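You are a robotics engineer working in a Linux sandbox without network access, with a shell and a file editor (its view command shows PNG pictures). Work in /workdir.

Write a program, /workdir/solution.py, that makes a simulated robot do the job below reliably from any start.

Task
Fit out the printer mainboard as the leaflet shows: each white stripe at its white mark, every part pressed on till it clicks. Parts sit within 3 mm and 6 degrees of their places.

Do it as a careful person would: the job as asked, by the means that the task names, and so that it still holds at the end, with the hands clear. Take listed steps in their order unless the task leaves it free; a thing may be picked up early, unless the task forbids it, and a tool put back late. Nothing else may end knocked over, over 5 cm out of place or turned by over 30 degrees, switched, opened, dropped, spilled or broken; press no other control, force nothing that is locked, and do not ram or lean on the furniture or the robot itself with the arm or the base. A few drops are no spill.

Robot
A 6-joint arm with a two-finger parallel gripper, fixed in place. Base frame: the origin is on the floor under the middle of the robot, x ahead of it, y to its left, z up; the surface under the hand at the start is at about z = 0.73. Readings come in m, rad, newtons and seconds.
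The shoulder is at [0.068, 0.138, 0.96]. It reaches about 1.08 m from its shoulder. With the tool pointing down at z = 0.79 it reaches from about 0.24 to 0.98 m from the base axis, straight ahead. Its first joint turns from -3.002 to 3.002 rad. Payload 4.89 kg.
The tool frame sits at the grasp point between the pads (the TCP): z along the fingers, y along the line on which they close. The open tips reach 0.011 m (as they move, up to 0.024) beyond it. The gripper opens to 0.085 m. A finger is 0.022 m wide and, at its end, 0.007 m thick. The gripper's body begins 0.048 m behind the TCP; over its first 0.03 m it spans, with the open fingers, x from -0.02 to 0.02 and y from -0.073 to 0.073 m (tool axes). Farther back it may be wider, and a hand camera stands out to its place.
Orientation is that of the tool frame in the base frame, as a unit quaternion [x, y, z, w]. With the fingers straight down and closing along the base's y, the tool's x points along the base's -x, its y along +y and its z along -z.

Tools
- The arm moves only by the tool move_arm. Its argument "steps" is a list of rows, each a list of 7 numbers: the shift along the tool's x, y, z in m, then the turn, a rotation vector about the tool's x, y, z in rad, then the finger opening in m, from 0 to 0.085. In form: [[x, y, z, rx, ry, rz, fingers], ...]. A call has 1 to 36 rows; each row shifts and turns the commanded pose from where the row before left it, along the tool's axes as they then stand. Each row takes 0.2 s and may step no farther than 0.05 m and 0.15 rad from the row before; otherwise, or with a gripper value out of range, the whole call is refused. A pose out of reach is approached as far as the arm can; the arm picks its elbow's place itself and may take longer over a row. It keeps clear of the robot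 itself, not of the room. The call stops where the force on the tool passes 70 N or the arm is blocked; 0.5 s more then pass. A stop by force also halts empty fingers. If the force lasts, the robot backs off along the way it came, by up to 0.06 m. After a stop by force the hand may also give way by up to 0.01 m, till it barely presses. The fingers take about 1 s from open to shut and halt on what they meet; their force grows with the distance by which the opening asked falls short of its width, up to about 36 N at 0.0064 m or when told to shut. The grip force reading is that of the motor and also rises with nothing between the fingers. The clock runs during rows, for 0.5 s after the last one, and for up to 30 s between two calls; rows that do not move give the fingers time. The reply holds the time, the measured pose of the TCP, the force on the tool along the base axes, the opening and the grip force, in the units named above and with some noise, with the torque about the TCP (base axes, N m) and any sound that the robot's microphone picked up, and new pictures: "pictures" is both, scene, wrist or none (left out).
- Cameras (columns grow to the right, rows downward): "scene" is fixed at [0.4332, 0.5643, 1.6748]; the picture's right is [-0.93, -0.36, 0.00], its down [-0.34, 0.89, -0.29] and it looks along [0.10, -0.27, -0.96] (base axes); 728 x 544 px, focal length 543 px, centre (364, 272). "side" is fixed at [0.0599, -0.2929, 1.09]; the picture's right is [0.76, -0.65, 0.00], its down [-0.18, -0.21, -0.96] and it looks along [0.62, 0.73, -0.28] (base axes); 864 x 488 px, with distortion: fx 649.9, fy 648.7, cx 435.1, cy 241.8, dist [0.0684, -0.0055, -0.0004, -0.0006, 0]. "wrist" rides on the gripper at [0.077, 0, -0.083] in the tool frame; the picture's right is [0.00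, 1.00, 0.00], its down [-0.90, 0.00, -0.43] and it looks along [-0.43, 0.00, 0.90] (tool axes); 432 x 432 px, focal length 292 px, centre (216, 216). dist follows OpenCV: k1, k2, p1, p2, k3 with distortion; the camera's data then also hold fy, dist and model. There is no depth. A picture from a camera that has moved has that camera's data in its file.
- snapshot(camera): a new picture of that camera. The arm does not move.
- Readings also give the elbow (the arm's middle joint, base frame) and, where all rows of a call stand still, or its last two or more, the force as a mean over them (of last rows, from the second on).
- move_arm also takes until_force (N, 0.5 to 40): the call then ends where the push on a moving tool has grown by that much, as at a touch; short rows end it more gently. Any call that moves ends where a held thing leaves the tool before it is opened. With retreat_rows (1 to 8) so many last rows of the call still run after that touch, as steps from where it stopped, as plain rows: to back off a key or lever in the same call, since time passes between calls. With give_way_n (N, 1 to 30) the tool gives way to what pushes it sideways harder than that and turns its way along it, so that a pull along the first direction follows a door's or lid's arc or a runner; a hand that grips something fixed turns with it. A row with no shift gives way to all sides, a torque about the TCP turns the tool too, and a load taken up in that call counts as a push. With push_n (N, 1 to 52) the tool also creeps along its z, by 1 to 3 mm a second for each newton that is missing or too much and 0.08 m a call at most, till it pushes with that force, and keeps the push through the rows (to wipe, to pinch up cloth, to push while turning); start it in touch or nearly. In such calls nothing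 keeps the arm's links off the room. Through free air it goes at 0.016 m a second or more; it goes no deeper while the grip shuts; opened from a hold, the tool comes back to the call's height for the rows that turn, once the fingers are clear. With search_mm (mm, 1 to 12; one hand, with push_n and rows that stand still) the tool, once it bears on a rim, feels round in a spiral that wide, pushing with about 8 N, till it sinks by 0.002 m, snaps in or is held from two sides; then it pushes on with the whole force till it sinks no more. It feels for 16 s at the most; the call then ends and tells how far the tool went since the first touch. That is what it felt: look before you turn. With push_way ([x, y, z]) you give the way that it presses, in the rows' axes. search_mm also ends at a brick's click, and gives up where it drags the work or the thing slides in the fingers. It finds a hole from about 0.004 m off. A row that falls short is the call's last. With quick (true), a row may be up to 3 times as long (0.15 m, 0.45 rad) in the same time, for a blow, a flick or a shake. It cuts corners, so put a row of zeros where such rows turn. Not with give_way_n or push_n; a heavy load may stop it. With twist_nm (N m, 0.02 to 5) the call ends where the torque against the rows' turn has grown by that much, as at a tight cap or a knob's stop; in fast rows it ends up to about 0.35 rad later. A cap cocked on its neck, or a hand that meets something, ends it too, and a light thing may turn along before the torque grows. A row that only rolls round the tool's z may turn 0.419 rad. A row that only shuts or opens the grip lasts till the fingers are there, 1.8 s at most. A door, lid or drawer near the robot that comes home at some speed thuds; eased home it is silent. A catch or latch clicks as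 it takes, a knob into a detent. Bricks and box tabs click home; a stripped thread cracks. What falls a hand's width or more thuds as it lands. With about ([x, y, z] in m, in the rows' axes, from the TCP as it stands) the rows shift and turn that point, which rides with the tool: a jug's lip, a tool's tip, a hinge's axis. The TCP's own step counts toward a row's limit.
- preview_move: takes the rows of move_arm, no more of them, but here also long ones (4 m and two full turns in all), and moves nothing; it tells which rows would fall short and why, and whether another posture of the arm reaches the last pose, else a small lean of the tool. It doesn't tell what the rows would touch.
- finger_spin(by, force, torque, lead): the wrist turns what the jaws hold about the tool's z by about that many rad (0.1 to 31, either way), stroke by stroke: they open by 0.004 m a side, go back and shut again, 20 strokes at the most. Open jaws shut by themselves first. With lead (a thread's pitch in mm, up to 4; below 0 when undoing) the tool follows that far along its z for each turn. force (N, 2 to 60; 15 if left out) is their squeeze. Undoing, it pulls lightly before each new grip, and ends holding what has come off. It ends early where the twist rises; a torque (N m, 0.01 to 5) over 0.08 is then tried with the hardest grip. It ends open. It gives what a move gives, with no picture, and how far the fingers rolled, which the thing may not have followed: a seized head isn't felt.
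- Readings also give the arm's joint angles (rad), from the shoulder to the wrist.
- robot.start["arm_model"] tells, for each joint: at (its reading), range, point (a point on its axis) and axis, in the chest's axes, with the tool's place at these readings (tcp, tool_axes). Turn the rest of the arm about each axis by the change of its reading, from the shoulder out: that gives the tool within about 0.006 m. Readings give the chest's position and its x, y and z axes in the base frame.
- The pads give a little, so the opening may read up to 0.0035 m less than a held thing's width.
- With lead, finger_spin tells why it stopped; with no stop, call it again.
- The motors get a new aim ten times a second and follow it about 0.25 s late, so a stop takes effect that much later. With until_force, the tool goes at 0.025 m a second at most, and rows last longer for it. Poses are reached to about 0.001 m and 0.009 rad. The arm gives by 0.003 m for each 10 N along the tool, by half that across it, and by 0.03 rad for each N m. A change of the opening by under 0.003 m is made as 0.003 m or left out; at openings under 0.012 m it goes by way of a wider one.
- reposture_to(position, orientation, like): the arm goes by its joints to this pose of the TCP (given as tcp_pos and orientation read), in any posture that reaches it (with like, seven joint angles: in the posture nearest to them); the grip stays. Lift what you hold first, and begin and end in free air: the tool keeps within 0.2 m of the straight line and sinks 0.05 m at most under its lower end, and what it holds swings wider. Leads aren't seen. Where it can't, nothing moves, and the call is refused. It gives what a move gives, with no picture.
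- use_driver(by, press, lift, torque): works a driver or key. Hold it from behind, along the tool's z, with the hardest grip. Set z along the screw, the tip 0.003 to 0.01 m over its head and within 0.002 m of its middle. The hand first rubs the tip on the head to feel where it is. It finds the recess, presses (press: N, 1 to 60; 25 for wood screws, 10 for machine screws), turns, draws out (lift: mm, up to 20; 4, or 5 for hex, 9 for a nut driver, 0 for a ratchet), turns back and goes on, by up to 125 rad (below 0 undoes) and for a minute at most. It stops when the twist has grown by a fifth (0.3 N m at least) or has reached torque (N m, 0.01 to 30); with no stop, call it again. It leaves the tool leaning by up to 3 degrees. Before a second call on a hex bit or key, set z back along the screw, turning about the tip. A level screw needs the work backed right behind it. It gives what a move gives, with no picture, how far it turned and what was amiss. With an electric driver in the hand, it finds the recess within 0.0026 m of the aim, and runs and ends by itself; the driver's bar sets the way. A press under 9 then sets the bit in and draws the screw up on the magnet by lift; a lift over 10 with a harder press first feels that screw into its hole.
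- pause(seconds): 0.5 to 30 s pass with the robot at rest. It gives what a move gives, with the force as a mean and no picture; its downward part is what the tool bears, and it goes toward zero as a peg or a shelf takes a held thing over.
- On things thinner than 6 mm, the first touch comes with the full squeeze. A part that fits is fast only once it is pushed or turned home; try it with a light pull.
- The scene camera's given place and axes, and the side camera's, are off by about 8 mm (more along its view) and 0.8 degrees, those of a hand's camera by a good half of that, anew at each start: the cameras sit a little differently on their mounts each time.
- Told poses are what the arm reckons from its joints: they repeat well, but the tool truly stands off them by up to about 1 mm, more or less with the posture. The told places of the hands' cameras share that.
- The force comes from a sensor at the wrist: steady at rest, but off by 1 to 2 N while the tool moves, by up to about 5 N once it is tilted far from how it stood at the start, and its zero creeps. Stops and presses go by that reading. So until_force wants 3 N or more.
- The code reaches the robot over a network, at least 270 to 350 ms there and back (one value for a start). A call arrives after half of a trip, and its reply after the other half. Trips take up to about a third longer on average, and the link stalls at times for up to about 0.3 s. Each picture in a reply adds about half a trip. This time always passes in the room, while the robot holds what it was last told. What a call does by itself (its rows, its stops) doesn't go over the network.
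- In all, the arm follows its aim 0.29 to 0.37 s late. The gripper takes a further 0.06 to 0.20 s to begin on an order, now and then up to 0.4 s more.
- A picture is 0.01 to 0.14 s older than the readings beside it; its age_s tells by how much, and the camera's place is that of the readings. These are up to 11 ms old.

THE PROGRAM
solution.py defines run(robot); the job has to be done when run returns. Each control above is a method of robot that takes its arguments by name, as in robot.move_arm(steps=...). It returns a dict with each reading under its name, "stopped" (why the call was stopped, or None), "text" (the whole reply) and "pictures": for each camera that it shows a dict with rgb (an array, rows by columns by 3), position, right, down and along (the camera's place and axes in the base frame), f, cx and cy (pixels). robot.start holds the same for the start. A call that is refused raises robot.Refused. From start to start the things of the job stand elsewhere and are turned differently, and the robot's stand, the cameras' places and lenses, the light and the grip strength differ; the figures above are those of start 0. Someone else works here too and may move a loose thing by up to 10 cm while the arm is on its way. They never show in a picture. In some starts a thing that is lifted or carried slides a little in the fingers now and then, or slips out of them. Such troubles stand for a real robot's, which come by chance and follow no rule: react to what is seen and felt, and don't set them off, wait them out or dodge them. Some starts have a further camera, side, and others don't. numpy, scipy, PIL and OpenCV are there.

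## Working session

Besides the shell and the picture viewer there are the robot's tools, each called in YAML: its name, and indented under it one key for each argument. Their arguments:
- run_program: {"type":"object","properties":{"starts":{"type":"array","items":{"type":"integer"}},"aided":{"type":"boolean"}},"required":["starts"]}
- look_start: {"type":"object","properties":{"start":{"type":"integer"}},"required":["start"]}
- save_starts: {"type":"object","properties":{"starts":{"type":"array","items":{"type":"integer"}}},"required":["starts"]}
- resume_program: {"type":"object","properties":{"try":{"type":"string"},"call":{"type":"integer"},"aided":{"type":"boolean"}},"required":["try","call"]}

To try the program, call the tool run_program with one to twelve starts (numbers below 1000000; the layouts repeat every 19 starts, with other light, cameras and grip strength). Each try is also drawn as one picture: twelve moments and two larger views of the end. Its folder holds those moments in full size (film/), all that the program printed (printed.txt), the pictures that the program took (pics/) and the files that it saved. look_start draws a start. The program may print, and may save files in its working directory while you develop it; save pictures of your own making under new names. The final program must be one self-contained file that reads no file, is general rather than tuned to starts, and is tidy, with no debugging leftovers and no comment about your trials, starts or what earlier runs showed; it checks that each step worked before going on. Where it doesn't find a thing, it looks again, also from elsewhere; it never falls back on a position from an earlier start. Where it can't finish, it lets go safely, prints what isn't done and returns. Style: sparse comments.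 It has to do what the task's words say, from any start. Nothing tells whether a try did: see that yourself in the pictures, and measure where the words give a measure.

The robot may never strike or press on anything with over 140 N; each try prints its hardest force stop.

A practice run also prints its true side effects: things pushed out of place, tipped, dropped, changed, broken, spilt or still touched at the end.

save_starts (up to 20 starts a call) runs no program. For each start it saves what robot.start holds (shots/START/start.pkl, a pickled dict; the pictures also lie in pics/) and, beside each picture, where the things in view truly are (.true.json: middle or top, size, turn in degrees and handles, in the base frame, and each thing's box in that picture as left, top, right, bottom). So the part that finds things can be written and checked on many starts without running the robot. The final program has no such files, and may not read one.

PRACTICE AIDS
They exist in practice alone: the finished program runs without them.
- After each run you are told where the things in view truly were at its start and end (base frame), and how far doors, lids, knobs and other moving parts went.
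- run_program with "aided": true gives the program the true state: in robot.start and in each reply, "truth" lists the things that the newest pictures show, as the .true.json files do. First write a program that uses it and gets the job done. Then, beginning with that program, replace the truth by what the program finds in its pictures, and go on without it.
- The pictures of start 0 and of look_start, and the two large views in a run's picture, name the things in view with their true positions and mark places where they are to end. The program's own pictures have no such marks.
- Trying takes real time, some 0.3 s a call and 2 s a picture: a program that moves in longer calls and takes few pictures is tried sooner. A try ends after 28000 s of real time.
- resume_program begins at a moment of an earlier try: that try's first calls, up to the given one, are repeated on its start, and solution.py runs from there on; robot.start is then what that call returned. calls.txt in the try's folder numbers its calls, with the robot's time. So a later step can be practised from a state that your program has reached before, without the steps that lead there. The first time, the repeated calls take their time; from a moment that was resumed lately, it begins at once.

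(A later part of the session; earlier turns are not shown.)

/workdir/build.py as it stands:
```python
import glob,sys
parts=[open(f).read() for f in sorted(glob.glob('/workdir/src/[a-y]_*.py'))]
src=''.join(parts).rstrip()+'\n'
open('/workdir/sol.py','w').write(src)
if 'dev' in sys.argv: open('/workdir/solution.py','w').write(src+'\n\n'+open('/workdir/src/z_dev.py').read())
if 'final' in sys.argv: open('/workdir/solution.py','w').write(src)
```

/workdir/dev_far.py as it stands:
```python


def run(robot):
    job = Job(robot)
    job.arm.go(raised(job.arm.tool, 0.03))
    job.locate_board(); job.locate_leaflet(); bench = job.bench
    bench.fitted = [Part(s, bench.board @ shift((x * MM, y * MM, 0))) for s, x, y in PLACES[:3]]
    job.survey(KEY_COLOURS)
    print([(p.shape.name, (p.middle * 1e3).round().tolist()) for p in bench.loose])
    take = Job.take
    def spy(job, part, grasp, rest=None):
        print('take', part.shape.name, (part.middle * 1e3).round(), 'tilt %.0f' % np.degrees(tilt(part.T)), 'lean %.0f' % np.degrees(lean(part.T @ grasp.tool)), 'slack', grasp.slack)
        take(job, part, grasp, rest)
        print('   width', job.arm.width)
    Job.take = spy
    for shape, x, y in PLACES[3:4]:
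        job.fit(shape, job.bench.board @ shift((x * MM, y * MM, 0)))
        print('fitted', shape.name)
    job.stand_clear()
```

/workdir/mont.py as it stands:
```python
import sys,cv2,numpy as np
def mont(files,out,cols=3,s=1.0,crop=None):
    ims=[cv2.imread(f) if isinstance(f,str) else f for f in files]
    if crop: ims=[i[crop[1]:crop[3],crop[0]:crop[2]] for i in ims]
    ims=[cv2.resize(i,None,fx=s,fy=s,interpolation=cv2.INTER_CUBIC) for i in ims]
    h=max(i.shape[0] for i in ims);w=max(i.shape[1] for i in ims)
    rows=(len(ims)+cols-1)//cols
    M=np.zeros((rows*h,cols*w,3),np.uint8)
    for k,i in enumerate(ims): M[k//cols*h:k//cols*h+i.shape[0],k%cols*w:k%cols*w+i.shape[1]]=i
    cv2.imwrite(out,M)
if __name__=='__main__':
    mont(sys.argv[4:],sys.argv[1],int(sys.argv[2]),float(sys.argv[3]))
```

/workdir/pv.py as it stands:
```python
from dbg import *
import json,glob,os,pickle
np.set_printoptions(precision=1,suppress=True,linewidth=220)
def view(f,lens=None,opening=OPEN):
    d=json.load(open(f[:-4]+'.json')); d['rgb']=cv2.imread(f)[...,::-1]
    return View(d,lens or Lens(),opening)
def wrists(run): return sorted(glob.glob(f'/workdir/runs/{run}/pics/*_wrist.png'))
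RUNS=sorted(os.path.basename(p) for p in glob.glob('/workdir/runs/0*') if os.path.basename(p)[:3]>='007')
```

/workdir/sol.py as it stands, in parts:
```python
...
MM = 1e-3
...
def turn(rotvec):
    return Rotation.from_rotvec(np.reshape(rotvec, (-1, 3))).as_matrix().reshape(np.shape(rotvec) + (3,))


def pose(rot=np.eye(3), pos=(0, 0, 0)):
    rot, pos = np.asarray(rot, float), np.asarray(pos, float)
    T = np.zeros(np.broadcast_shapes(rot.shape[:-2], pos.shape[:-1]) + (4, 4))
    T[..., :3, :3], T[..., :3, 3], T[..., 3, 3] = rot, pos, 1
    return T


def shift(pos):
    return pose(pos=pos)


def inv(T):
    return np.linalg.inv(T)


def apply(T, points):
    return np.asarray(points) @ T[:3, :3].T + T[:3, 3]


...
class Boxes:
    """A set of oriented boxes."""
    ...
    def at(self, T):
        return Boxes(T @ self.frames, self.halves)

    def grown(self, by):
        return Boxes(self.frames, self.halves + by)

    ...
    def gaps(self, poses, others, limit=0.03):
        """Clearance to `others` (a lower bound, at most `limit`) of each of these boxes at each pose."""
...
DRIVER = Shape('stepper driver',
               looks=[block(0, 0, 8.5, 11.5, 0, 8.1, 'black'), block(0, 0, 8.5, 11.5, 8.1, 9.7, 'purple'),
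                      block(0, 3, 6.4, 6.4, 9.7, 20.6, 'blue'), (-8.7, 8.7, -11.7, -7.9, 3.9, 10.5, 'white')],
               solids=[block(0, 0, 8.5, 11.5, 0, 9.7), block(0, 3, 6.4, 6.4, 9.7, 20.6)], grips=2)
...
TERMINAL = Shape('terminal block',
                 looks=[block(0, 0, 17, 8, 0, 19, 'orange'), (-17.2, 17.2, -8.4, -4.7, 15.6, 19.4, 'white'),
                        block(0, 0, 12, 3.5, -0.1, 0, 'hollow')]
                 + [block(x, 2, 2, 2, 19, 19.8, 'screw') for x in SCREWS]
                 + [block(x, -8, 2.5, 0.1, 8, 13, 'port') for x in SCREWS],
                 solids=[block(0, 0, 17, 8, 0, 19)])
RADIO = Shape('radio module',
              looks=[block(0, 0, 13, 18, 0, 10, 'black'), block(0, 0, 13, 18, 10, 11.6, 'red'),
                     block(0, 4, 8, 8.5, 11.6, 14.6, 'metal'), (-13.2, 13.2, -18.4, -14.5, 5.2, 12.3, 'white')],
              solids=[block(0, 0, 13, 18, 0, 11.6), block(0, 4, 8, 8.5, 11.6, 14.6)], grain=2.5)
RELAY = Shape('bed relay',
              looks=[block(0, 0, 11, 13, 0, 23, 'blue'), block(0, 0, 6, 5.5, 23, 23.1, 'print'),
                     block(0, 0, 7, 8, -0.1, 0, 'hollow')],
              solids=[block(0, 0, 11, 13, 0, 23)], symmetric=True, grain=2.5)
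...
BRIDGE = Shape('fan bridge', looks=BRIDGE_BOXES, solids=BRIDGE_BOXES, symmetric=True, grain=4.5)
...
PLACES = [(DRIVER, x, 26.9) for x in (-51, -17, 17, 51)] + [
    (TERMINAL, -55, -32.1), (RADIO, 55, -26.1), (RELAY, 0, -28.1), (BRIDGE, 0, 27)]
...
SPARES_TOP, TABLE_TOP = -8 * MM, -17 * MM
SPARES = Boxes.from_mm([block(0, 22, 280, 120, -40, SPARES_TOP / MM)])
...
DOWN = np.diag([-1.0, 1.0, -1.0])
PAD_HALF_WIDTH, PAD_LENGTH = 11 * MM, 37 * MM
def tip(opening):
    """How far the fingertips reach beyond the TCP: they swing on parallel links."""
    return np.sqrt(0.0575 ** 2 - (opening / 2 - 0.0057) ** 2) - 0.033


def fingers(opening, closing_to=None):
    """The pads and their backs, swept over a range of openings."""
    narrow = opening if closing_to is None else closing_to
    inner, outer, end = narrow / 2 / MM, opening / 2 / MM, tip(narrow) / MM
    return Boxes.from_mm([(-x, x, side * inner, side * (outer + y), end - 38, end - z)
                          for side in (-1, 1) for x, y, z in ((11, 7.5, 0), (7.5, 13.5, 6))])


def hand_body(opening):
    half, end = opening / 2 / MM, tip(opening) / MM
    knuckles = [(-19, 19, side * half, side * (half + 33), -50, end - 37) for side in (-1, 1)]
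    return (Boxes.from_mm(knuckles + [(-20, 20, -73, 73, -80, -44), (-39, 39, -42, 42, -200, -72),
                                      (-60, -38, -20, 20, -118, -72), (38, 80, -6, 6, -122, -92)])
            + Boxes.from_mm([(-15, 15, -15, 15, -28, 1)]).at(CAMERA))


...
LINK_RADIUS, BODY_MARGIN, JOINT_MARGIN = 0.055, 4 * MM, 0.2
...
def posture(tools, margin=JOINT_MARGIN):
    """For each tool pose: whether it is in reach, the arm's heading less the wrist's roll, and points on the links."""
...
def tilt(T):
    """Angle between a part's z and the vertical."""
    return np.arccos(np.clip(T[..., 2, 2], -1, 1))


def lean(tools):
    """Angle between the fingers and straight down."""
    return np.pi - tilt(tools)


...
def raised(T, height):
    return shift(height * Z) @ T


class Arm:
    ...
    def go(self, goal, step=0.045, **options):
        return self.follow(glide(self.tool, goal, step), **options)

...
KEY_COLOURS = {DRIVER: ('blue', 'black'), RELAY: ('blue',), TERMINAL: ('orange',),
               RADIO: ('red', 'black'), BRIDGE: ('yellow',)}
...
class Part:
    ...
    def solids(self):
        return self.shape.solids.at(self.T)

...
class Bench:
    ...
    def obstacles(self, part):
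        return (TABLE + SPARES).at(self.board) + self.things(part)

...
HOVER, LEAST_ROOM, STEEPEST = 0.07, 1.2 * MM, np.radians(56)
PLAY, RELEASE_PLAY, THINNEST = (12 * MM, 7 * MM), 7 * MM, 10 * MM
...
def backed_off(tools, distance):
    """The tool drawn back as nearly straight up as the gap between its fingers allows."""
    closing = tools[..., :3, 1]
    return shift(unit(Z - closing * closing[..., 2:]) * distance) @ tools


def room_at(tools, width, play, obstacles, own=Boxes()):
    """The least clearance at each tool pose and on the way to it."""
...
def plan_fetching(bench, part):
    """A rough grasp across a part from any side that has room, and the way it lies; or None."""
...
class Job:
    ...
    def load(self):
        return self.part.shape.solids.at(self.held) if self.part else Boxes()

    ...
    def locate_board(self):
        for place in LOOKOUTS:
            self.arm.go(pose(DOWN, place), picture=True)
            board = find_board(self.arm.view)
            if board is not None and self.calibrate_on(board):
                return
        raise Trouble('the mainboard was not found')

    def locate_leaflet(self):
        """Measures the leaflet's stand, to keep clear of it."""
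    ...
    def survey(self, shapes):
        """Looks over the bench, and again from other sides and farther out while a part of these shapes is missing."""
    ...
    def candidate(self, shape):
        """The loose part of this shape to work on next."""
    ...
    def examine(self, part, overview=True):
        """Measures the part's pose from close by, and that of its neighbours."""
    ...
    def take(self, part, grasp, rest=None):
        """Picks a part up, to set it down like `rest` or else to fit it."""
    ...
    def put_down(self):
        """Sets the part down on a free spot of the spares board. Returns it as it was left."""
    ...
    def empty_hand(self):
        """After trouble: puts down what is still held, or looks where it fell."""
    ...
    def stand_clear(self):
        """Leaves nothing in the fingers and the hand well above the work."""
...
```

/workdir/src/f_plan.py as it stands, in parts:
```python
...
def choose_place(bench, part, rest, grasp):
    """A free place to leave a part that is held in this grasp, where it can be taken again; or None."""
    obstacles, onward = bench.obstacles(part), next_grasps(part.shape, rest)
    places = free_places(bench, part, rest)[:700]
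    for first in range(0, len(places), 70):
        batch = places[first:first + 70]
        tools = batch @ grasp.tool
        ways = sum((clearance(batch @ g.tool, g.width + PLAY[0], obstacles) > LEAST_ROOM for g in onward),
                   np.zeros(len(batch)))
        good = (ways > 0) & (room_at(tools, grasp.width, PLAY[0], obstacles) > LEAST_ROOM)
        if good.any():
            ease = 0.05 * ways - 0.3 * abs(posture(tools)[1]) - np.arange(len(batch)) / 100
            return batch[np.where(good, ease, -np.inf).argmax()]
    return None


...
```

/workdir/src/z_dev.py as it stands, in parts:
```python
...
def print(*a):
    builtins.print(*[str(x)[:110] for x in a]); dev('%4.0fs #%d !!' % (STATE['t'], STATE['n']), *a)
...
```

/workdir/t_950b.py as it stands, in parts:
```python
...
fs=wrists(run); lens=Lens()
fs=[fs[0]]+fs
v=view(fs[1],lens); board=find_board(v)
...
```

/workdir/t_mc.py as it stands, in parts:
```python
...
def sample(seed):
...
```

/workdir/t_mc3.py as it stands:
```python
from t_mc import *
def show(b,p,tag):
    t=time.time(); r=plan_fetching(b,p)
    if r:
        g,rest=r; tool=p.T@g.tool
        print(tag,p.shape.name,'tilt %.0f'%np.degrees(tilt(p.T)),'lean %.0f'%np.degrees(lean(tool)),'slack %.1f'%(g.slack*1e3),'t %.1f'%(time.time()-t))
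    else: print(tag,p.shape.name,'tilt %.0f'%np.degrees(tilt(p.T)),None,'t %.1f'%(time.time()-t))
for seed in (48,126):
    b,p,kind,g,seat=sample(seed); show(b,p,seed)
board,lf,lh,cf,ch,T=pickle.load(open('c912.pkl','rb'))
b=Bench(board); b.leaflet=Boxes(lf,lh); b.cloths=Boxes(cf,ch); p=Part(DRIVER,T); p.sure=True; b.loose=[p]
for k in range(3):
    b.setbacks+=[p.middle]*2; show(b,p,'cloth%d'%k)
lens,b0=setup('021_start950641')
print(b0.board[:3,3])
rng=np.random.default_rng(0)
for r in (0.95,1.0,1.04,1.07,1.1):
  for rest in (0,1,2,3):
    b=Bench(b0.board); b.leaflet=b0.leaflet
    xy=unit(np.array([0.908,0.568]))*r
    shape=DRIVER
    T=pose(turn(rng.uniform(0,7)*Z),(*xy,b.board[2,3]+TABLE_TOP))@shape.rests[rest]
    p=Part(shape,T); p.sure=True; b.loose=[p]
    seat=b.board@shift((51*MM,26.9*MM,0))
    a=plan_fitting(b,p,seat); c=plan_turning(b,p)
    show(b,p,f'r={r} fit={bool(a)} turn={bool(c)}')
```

View /workdir/m1.png

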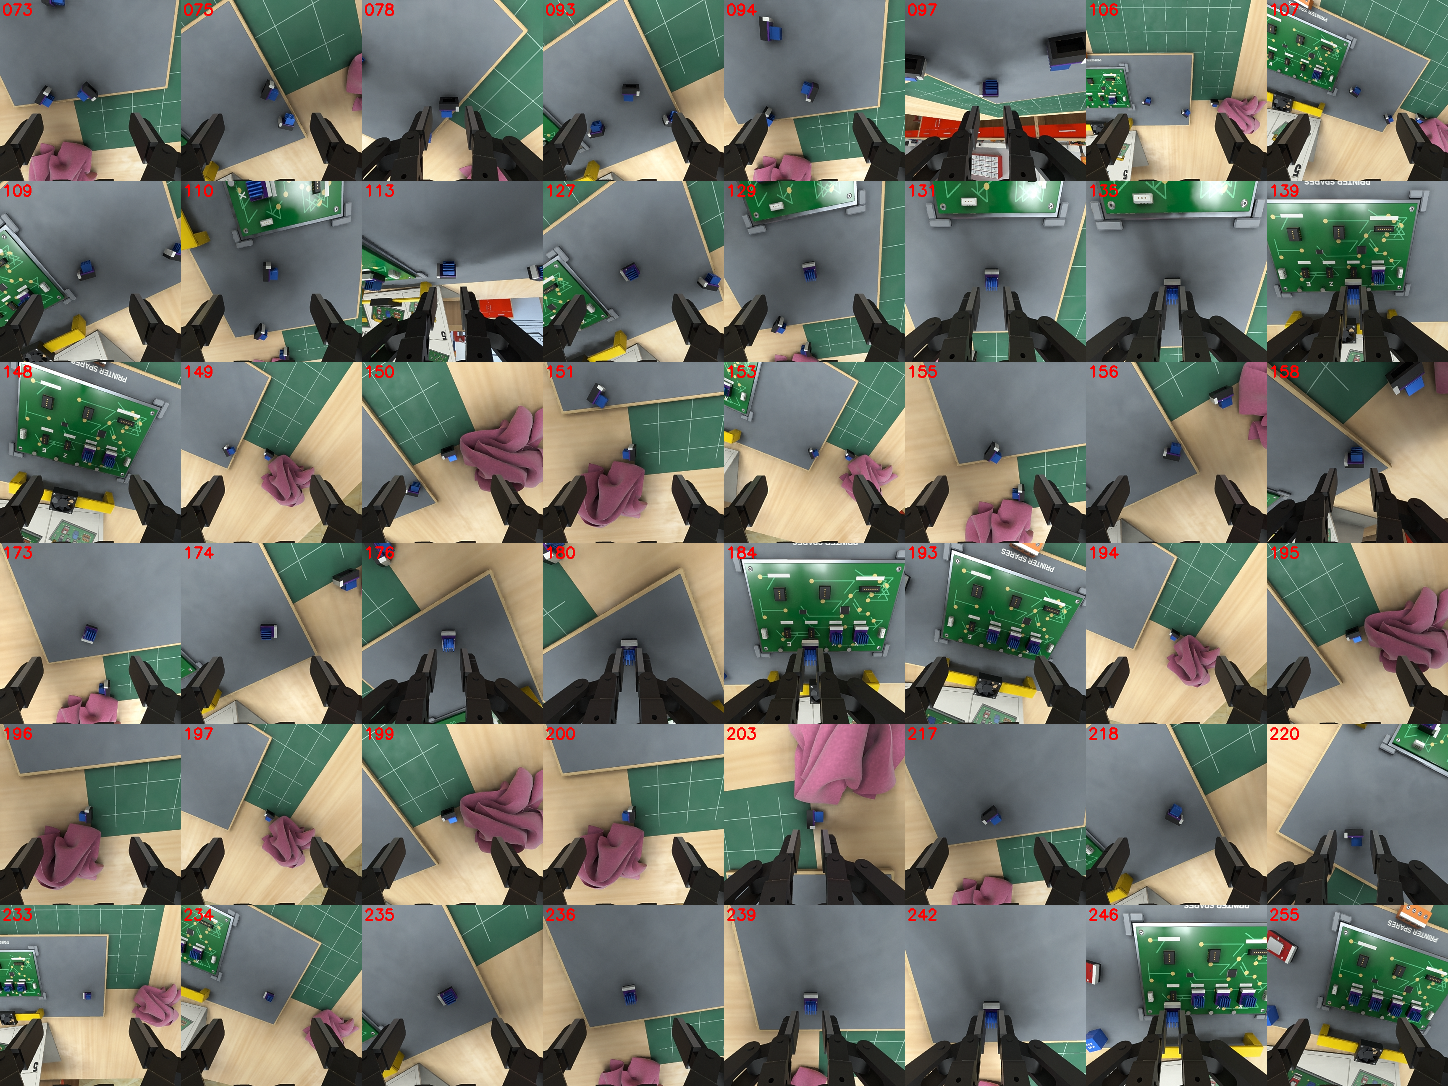

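```bash
cd /workdir && sed -i 's/^fs=\[fs\[0\]\]+fs$//' t_950b.py && python3 t_950b.py
```

```text
[[[1058.  554.  655.]
  [ 928.  557.  730.]
  [1220.  551.  935.]
  [1090.  554. 1010.]
  [1049.  129.  655.]
  [ 920.  132.  730.]
  [1211.  126.  935.]
  [1082.  128. 1010.]]] [[212.7 162.1  75. ]]
19
0.0 [908.5 570.2 740.5] 123.00168596737574
[[0.99, -0.13, 0.04], [-0.04, -0.55, -0.84], [0.14, 0.83, -0.54]]
```

View /workdir/m1.png

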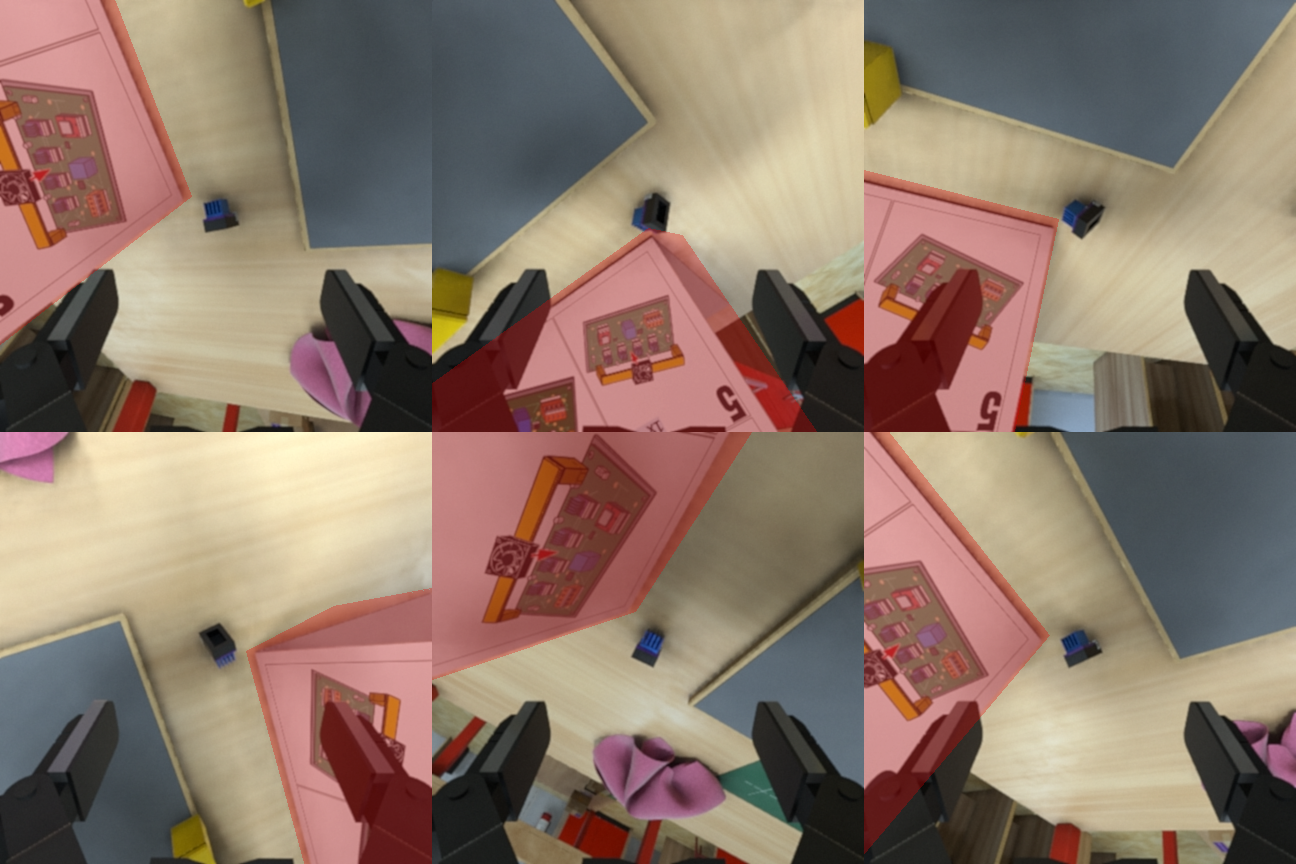

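```bash
cd /workdir && cat > t_950c.py <<'E'
from t_771 import *
board,lf,lh,cf,ch,T=pickle.load(open('c950.pkl','rb'))
b=Bench(board); b.leaflet=Boxes(lf,lh); b.cloths=Boxes(cf,ch); part=Part(DRIVER,T); part.sure=True; b.loose=[part]
print(len(b.cloths), b.board[2,3]+TABLE_TOP)
shape=DRIVER
corners = apply(part.T, shape.corners)
floor = corners[:, 2].min(); print(floor)
slants = np.radians(np.arange(-60, 61, 10))[:, None]
for h,heading in zip(range(0,360,15),turn(np.radians(np.arange(0, 360, 15))[:, None] * Z)):
    across = (corners - part.middle) @ heading[:, 1]
    centre = part.middle + heading[:, 1] * (across.min() + across.max()) / 2
    tips = np.r_[centre[:2], floor + 3 * MM] + PAD_HALF_WIDTH * abs(np.sin(slants)) * Z
    tools = pose(heading @ turn(slants * Y) @ DOWN, tips) @ shift(-tip(THINNEST) * Z)
    slack = np.ptp(across) - THINNEST
    reach=posture(tools)[0]; reach2=posture(backed_off(tools,HOVER))[0]; r3=posture(backed_off(tools,HOVER),0.05)[0]
    for k in np.flatnonzero(posture(tools,0.05)[0]):
        o=THINNEST+slack+PLAY[1]
        c=lambda ob:1e3*min((fingers(o,THINNEST)).gaps(tools[k],ob).min(),hand_body(o).gaps(tools[k],ob).min()-BODY_MARGIN)
        print(h,np.degrees(slants[k]),'w %.0f'%(np.ptp(across)*1e3),int(reach[k]),int(reach2[k]),int(r3[k]),'leaf %.1f grown %.1f ground %.1f cloth %.1f'%(c(b.leaflet),c(b.leaflet.grown((10*MM,0,2*MM))),c(b.ground),c(b.cloths)), 'room %.1f'%(1e3*room_at(tools[k:k+1], THINNEST, slack + PLAY[1], b.obstacles(part), part.solids)[0]))
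print(plan_fetching(b,part))
E
python3 t_950c.py
```

```text
8 0.7295606659954276
0.7281677272590376
0 [-60.] w 29 1 1 1 leaf 22.6 grown 20.6 ground -30.0 cloth -16.9 room -30.0
0 [-50.] w 29 1 1 1 leaf 20.2 grown 18.2 ground -7.9 cloth -16.1 room -16.1
0 [-40.] w 29 0 1 1 leaf 17.6 grown 15.6 ground 1.6 cloth -8.6 room -1000.0
15 [-60.] w 32 1 1 1 leaf 16.5 grown 14.5 ground -30.0 cloth 1.9 room -30.0
15 [-50.] w 32 1 1 1 leaf 14.3 grown 12.3 ground -7.9 cloth 1.9 room -7.9
15 [-40.] w 32 1 1 1 leaf 11.8 grown 9.8 ground 1.6 cloth 1.9 room 1.6
15 [-30.] w 32 0 0 1 leaf 9.3 grown 7.3 ground 1.6 cloth 1.9 room -1000.0
30 [-60.] w 32 1 1 1 leaf 10.5 grown 8.5 ground -30.0 cloth 19.3 room -30.0
30 [-50.] w 32 1 1 1 leaf 9.4 grown 7.4 ground -7.9 cloth 15.8 room -7.9
30 [-40.] w 32 1 1 1 leaf 7.0 grown 5.0 ground 1.6 cloth 13.5 room 1.6
30 [-30.] w 32 1 1 1 leaf 4.6 grown 2.6 ground 1.6 cloth 11.6 room 1.6
45 [-60.] w 30 1 1 1 leaf 5.6 grown 3.6 ground -30.0 cloth 26.0 room -30.0
45 [-50.] w 30 1 1 1 leaf 6.4 grown 4.4 ground -7.9 cloth 26.0 room -7.9
45 [-40.] w 30 1 1 1 leaf 4.3 grown 2.2 ground 1.6 cloth 26.0 room 1.6
45 [-30.] w 30 1 1 1 leaf 2.5 grown -0.0 ground 1.6 cloth 20.6 room -0.0
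60 [-60.] w 26 1 1 1 leaf 0.8 grown -1.2 ground -30.0 cloth 26.0 room -30.0
60 [-50.] w 26 1 1 1 leaf 3.1 grown 1.1 ground -7.9 cloth 26.0 room -7.9
60 [-40.] w 26 1 1 1 leaf 3.3 grown 1.3 ground 1.6 cloth 26.0 room 1.3
60 [-30.] w 26 0 0 1 leaf 1.9 grown -0.4 ground 1.6 cloth 26.0 room -1000.0
75 [-60.] w 20 1 1 1 leaf -19.1 grown -21.1 ground -21.0 cloth 26.0 room -21.1
75 [-50.] w 20 1 1 1 leaf -14.6 grown -16.6 ground -3.8 cloth 26.0 room -16.6
75 [-40.] w 20 0 0 1 leaf -11.0 grown -13.0 ground 1.6 cloth 26.0 room -1000.0
180 [40.] w 29 0 1 1 leaf 17.6 grown 15.6 ground 1.6 cloth -8.6 room -1000.0
180 [50.] w 29 1 1 1 leaf 20.2 grown 18.2 ground 1.6 cloth -16.1 room -16.1
180 [60.] w 29 1 1 1 leaf 22.6 grown 20.6 ground -5.6 cloth -16.9 room -16.9
195 [30.] w 32 0 0 1 leaf 9.3 grown 7.3 ground 1.6 cloth 1.9 room -1000.0
195 [40.] w 32 0 0 1 leaf 11.8 grown 9.8 ground 1.6 cloth 1.9 room -1000.0
195 [50.] w 32 0 0 1 leaf 14.3 grown 12.3 ground 1.6 cloth 1.9 room -1000.0
225 [30.] w 30 1 1 1 leaf 2.5 grown -0.0 ground 1.6 cloth 20.6 room -0.0
225 [40.] w 30 1 1 1 leaf 4.3 grown 2.2 ground 1.6 cloth 26.0 room 1.6
225 [50.] w 30 0 0 1 leaf 6.4 grown 4.4 ground 1.6 cloth 26.0 room -1000.0
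225 [60.] w 30 0 0 1 leaf 5.6 grown 3.6 ground -5.6 cloth 26.0 room -1000.0
240 [30.] w 26 0 0 1 leaf 1.9 grown -0.4 ground 1.6 cloth 26.0 room -1000.0
240 [40.] w 26 1 1 1 leaf 3.3 grown 1.3 ground 1.6 cloth 26.0 room 1.3
240 [50.] w 26 1 1 1 leaf 3.1 grown 1.1 ground 1.6 cloth 26.0 room 1.1
240 [60.] w 26 1 1 1 leaf 0.8 grown -1.2 ground -5.6 cloth 26.0 room -12.5
255 [40.] w 20 0 0 1 leaf -11.0 grown -13.0 ground 1.6 cloth 26.0 room -1000.0
255 [50.] w 20 1 1 1 leaf -14.6 grown -16.6 ground 1.6 cloth 26.0 room -16.6
255 [60.] w 20 1 1 1 leaf -19.1 grown -21.1 ground -0.3 cloth 26.0 room -21.1
None
```

```bash
cd /workdir && python3 - <<'E'
p='src/f_plan.py'; s=open(p).read()
s=s.replace("""    floor = corners[:, 2].min()
    slants""","""    floor = max(corners[:, 2].min(), bench.floor(part.middle))
    slants""")
s=s.replace("good = (ways > 0) & (room_at","good = (ways >= bool(onward)) & (room_at")
open(p,'w').write(s)
E
python3 build.py; cat >> t_950c.py <<'E'
g,rest=plan_fetching(b,part); print(np.degrees(lean(part.T@g.tool)),(part.T@g.tool)[:3,:3].round(2).tolist(),g.slack)
E
python3 t_950c.py | tail -3 | cut -c1-250; python3 t_mc3.py | head -5
```

```text
       [ 0.1,  0.8, -0.5,  0. ],
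       [ 0. ,  0. ,  0. ,  1. ]]))
39.99999999999998 [[-0.38, -0.87, 0.32], [-0.66, 0.5, 0.56], [-0.64, 0.0, -0.77]] 0.015719010523235523
48 stepper driver tilt 5157 lean 20 slack 13.0 t 0.3
126 stepper driver tilt 7255 None t 0.1
cloth0 stepper driver tilt 5781 None t 0.1
cloth1 stepper driver tilt 5781 None t 0.1
cloth2 stepper driver tilt 5781 lean 0 slack 14.2 t 0.4
```

```bash
cd /workdir && cat sol.py dev_far.py > solution.py; python3 - <<'E'
import sys; sys.argv=['x']
from t_mc import *
b,p,kind,g,seat=sample(126); print(kind,g,p.middle*1e3,apply(inv(b.board),p.middle)*1e3, p.shape.solids.gaps(p.T,b.leaflet).min(), p.shape.solids.gaps(p.T,SPARES.at(b.board)).min())
E
```

```text
leaflet 0.0028407407011642703 [731.8 458.9 740.3] [-180.8  167.6   -6. ] 0.0028407407011642703 0.010885849956577119
```

resume_program:
  try: "021_start950641"
  call: 186

```text
start 950641: the program ran to its end; ended at 1138 s after 151 calls; force stops 0; side effects: none; picture: runs/023_start950641/film.png
truly, at the start (base frame, m): stepper driver middle [0.677, 0.568, 0.747], turned -76.0 degrees; stepper driver middle [0.789, 0.525, 0.747], turned 116.0 degrees; stepper driver middle [0.673, 0.47, 0.747], turned -8.0 degrees; stepper driver middle [0.839, 0.595, 0.747], turned -36.0 degrees; terminal block middle [0.596, 0.542, 0.738], turned -108.0 degrees; bed relay middle [0.838, 0.131, 0.75], turned 16.0 degrees; radio module middle [0.689, 0.146, 0.746], turned 149.0 degrees; fan bridge middle [0.853, 0.366, 0.759], turned 95.0 degrees
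truly, at the end (base frame, m): stepper driver middle [0.74, 0.347, 0.757], turned -90.0 degrees; stepper driver middle [0.74, 0.279, 0.757], turned -90.0 degrees; stepper driver middle [0.74, 0.381, 0.757], turned -90.0 degrees; stepper driver middle [0.74, 0.313, 0.757], turned -90.0 degrees; terminal block middle [0.596, 0.542, 0.738], turned -108.0 degrees; bed relay middle [0.838, 0.131, 0.75], turned 16.0 degrees; radio module middle [0.689, 0.146, 0.746], turned 149.0 degrees; fan bridge middle [0.853, 0.366, 0.759], turned 95.0 degrees; printer mainboard middle [0.713, 0.33, 0.747], turned -90.0 degrees; printer spares board middle [0.735, 0.33, 0.737], turned -90.0 degrees; mainboard leaflet middle [1.024, 0.342, 0.863], turned -91.0 degrees
[('fan bridge', [856.0, 368.0, 757.0]), ('bed relay', [839.0, 131.0, 750.0]), ('terminal block', [599.0, 542.0, 738.0]), ('radio module', [689.0, 148.0, 745.0]), ('stepper driver', [907.0, 570.0, 741.0])]
take stepper driver [907. 570. 741.] tilt 127 lean 40 slack 0.018922018306965223
Looking again: stopped in row 3: the held thing left the tool; the commanded pose is now the measured one
take stepper driver [869. 533. 741.] tilt 101 lean 19 slack 0.0
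Looking again: the stepper driver may have been moved
take stepper driver [869. 533. 741.] tilt 101 lean 19 slack 0.0
   width 0.0171
take stepper driver [756. 501. 750.] tilt 101 lean 41 slack 0.0
   width 0.0171
Looking again: stopped in row 23: the held thing left the tool; the commanded pose is now the measured one
take stepper driver [724. 517. 750.] tilt 127 lean 17 slack 0.0
   width 0.0168
Looking again: stopped in row 9: the held thing left the tool; the commanded pose is now the measured one
take stepper driver [723. 512. 750.] tilt 127 lean 17 slack 0.0
   width 0.0171
take stepper driver [686. 496. 750.] tilt 127 lean 17 slack 0.0
   width 0.0168
take stepper driver [679. 501. 751.] tilt 90 lean 40 slack 0.0
   width 0.0132
take stepper driver [679. 561. 747.] tilt 0 lean 0 slack 0.0
   width 0.0129
fitted stepper driver
```

```bash
cd /workdir && cp final_v4.py solution.py && cat > t_126.py <<'E'
from t_mc import *
b,part,kind,g,seat=sample(int(sys.argv[1])); shape=part.shape
corners = apply(part.T, shape.corners)
floor = corners[:, 2].min(); print(floor,b.floor(part.middle))
slants = np.radians(np.arange(-50, 51, 10))[:, None]
R=[]
for h,heading in zip(range(0,360,15),turn(np.radians(np.arange(0, 360, 15))[:, None] * Z)):
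    across = (corners - part.middle) @ heading[:, 1]
    centre = part.middle + heading[:, 1] * (across.min() + across.max()) / 2
    tips = np.r_[centre[:2], floor + 3 * MM] + PAD_HALF_WIDTH * abs(np.sin(slants)) * Z
    tools = pose(heading @ turn(slants * Y) @ DOWN, tips) @ shift(-tip(THINNEST) * Z)
    slack = np.ptp(across) - THINNEST
    for k in np.flatnonzero(posture(tools)[0]):
        o=THINNEST+slack+PLAY[1]
        c=lambda ob:1e3*min((fingers(o,THINNEST)).gaps(tools[k],ob).min(),hand_body(o).gaps(tools[k],ob).min()-BODY_MARGIN)
        r=1e3*room_at(tools[k:k+1], THINNEST, slack + PLAY[1], b.obstacles(part), part.solids)[0]
        R.append((r,h,np.degrees(slants[k]),'w %.0f'%(np.ptp(across)*1e3),'leaf %.1f grown %.1f ground %.1f'%(c(b.leaflet),c(b.leaflet.grown((10*MM,0,2*MM))),c(b.ground))))
for r in sorted(R,key=lambda r:-r[0])[:8]: print(r)
E
python3 t_126.py 126
```

```text
0.7294162394315072 0.729316299251094
(np.float64(-0.7918852819137796), 150, array([50.]), 'w 30', 'leaf 5.6 grown -0.8 ground 0.5')
(np.float64(-0.9039484875550708), 90, array([30.]), 'w 28', 'leaf 9.1 grown -0.9 ground -0.2')
(np.float64(-0.9039484875550708), 270, array([-30.]), 'w 28', 'leaf 9.1 grown -0.9 ground -0.2')
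(np.float64(-1.7140896979313258), 90, array([20.]), 'w 28', 'leaf 8.3 grown -1.7 ground -0.2')
(np.float64(-1.7140896979313258), 270, array([-20.]), 'w 28', 'leaf 8.3 grown -1.7 ground -0.2')
(np.float64(-2.073071708220993), 135, array([40.]), 'w 31', 'leaf 6.6 grown -1.6 ground -2.1')
(np.float64(-2.073071708220993), 315, array([-40.]), 'w 31', 'leaf 6.6 grown -1.6 ground -2.1')
(np.float64(-2.2348888696832376), 135, array([50.]), 'w 31', 'leaf 8.9 grown 0.7 ground -2.2')
```

```bash
cd /workdir && cat > dev_fetch.py <<'E'


def run(robot):
    job = Job(robot)
    job.arm.go(raised(job.arm.tool, 0.03))
    job.locate_board(); job.locate_leaflet(); bench = job.bench
    bench.fitted = [Part(s, bench.board @ shift((x * MM, y * MM, 0))) for s, x, y in PLACES[:3]]
    job.survey(KEY_COLOURS)
    for shape in (TERMINAL, RADIO, RELAY, BRIDGE):
        try:
            job.empty_hand()
            part = job.examine(job.candidate(shape))
            plan = plan_fetching(bench, part)
            print(shape.name, (part.middle * 1e3).round(), 'tilt %.0f' % np.degrees(tilt(part.T)), plan and ('lean %.0f' % np.degrees(lean(part.T @ plan[0].tool)), plan[0].slack))
            if plan:
                job.take(part, *plan)
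                print('   width', job.arm.width)
                left = job.put_down(); print('   left at', (left.middle * 1e3).round())
                part = job.examine(job.candidate(shape))
                print('   now', (part.middle * 1e3).round(), 'tilt %.0f' % np.degrees(tilt(part.T)))
        except Trouble as t:
            print('trouble', t)
    job.stand_clear()
E
cat sol.py dev_fetch.py > solution.py
```

```text
(no output)
```

resume_program:
  try: "021_start950641"
  call: 186

```text
start 950641: the program ran to its end; ended at 947 s after 95 calls; force stops 0; side effects: none; picture: runs/024_start950641/film.png
truly, at the start (base frame, m): stepper driver middle [0.677, 0.568, 0.747], turned -76.0 degrees; stepper driver middle [0.789, 0.525, 0.747], turned 116.0 degrees; stepper driver middle [0.673, 0.47, 0.747], turned -8.0 degrees; stepper driver middle [0.839, 0.595, 0.747], turned -36.0 degrees; terminal block middle [0.596, 0.542, 0.738], turned -108.0 degrees; bed relay middle [0.838, 0.131, 0.75], turned 16.0 degrees; radio module middle [0.689, 0.146, 0.746], turned 149.0 degrees; fan bridge middle [0.853, 0.366, 0.759], turned 95.0 degrees
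truly, at the end (base frame, m): stepper driver middle [0.74, 0.347, 0.757], turned -90.0 degrees; stepper driver middle [0.908, 0.568, 0.739], turned 7.0 degrees; stepper driver middle [0.74, 0.381, 0.757], turned -90.0 degrees; stepper driver middle [0.74, 0.313, 0.757], turned -90.0 degrees; terminal block middle [0.661, 0.539, 0.747], turned -106.0 degrees; bed relay middle [0.803, 0.121, 0.75], turned -75.0 degrees; radio module middle [0.679, 0.139, 0.746], turned 120.0 degrees; fan bridge middle [0.738, 0.48, 0.759], turned 1.0 degrees; printer mainboard middle [0.713, 0.33, 0.747], turned -90.0 degrees; printer spares board middle [0.735, 0.33, 0.737], turned -90.0 degrees; mainboard leaflet middle [1.024, 0.342, 0.863], turned -91.0 degrees
terminal block [597. 543. 738.] tilt 90 ('lean 0', np.float64(0.02796062619016238))
   width 0.0381
   left at [662. 540. 747.]
   now [661. 540. 747.] tilt 90
radio module [689. 146. 745.] tilt 0 ('lean 0', np.float64(0.016278787267021748))
   width 0.0261
   left at [679. 140. 745.]
   now [679. 139. 745.] tilt 0
bed relay [838. 131. 750.] tilt 0 ('lean 0', np.float64(0.012880377736673427))
   width 0.0219
trouble stopped in row 8: the held thing left the tool; the commanded pose is now the measured one
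fan bridge [853. 367. 765.] tilt 0 ('lean 0', np.float64(0.03342021376704153))
   width 0.0399
   left at [738. 480. 765.]
   now [737. 480. 765.] tilt 0
```

```bash
cd /workdir && python3 build.py final && python3 t_unused.py; awk 'length>125' solution.py | wc -l; awk '{ if (length>m) m=length } END {print m}' solution.py; wc -l solution.py; python3 -m pyflakes solution.py 2>&1 | head; grep -n "open(\|pickle\|truth\|imwrite" solution.py; cp solution.py final_v5.py
```

```text
unused def run
undefined set()
lines 1568 longest [120, 121, 121, 121, 121, 122, 122, 122, 122, 122, 123, 123]
["# The leaflet's steps in their order, with each part's place on the mainboard.", '# What the mainboard stands on, in its frame.', "tool: np.ndarray  # in the part's frame", 'slack: float = 0.0  # how much wider the part may turn out', "# The part in the fingers, its pose in the tool's frame, the grasp, and how it is to lie if put down.", '# Moving about', '# Finding things', '# It may have been taken for another part, most likely for one of which too many were seen.', '# Handling']
[]
0
123
1567 solution.py
python3.13: No module named pyflakes
```

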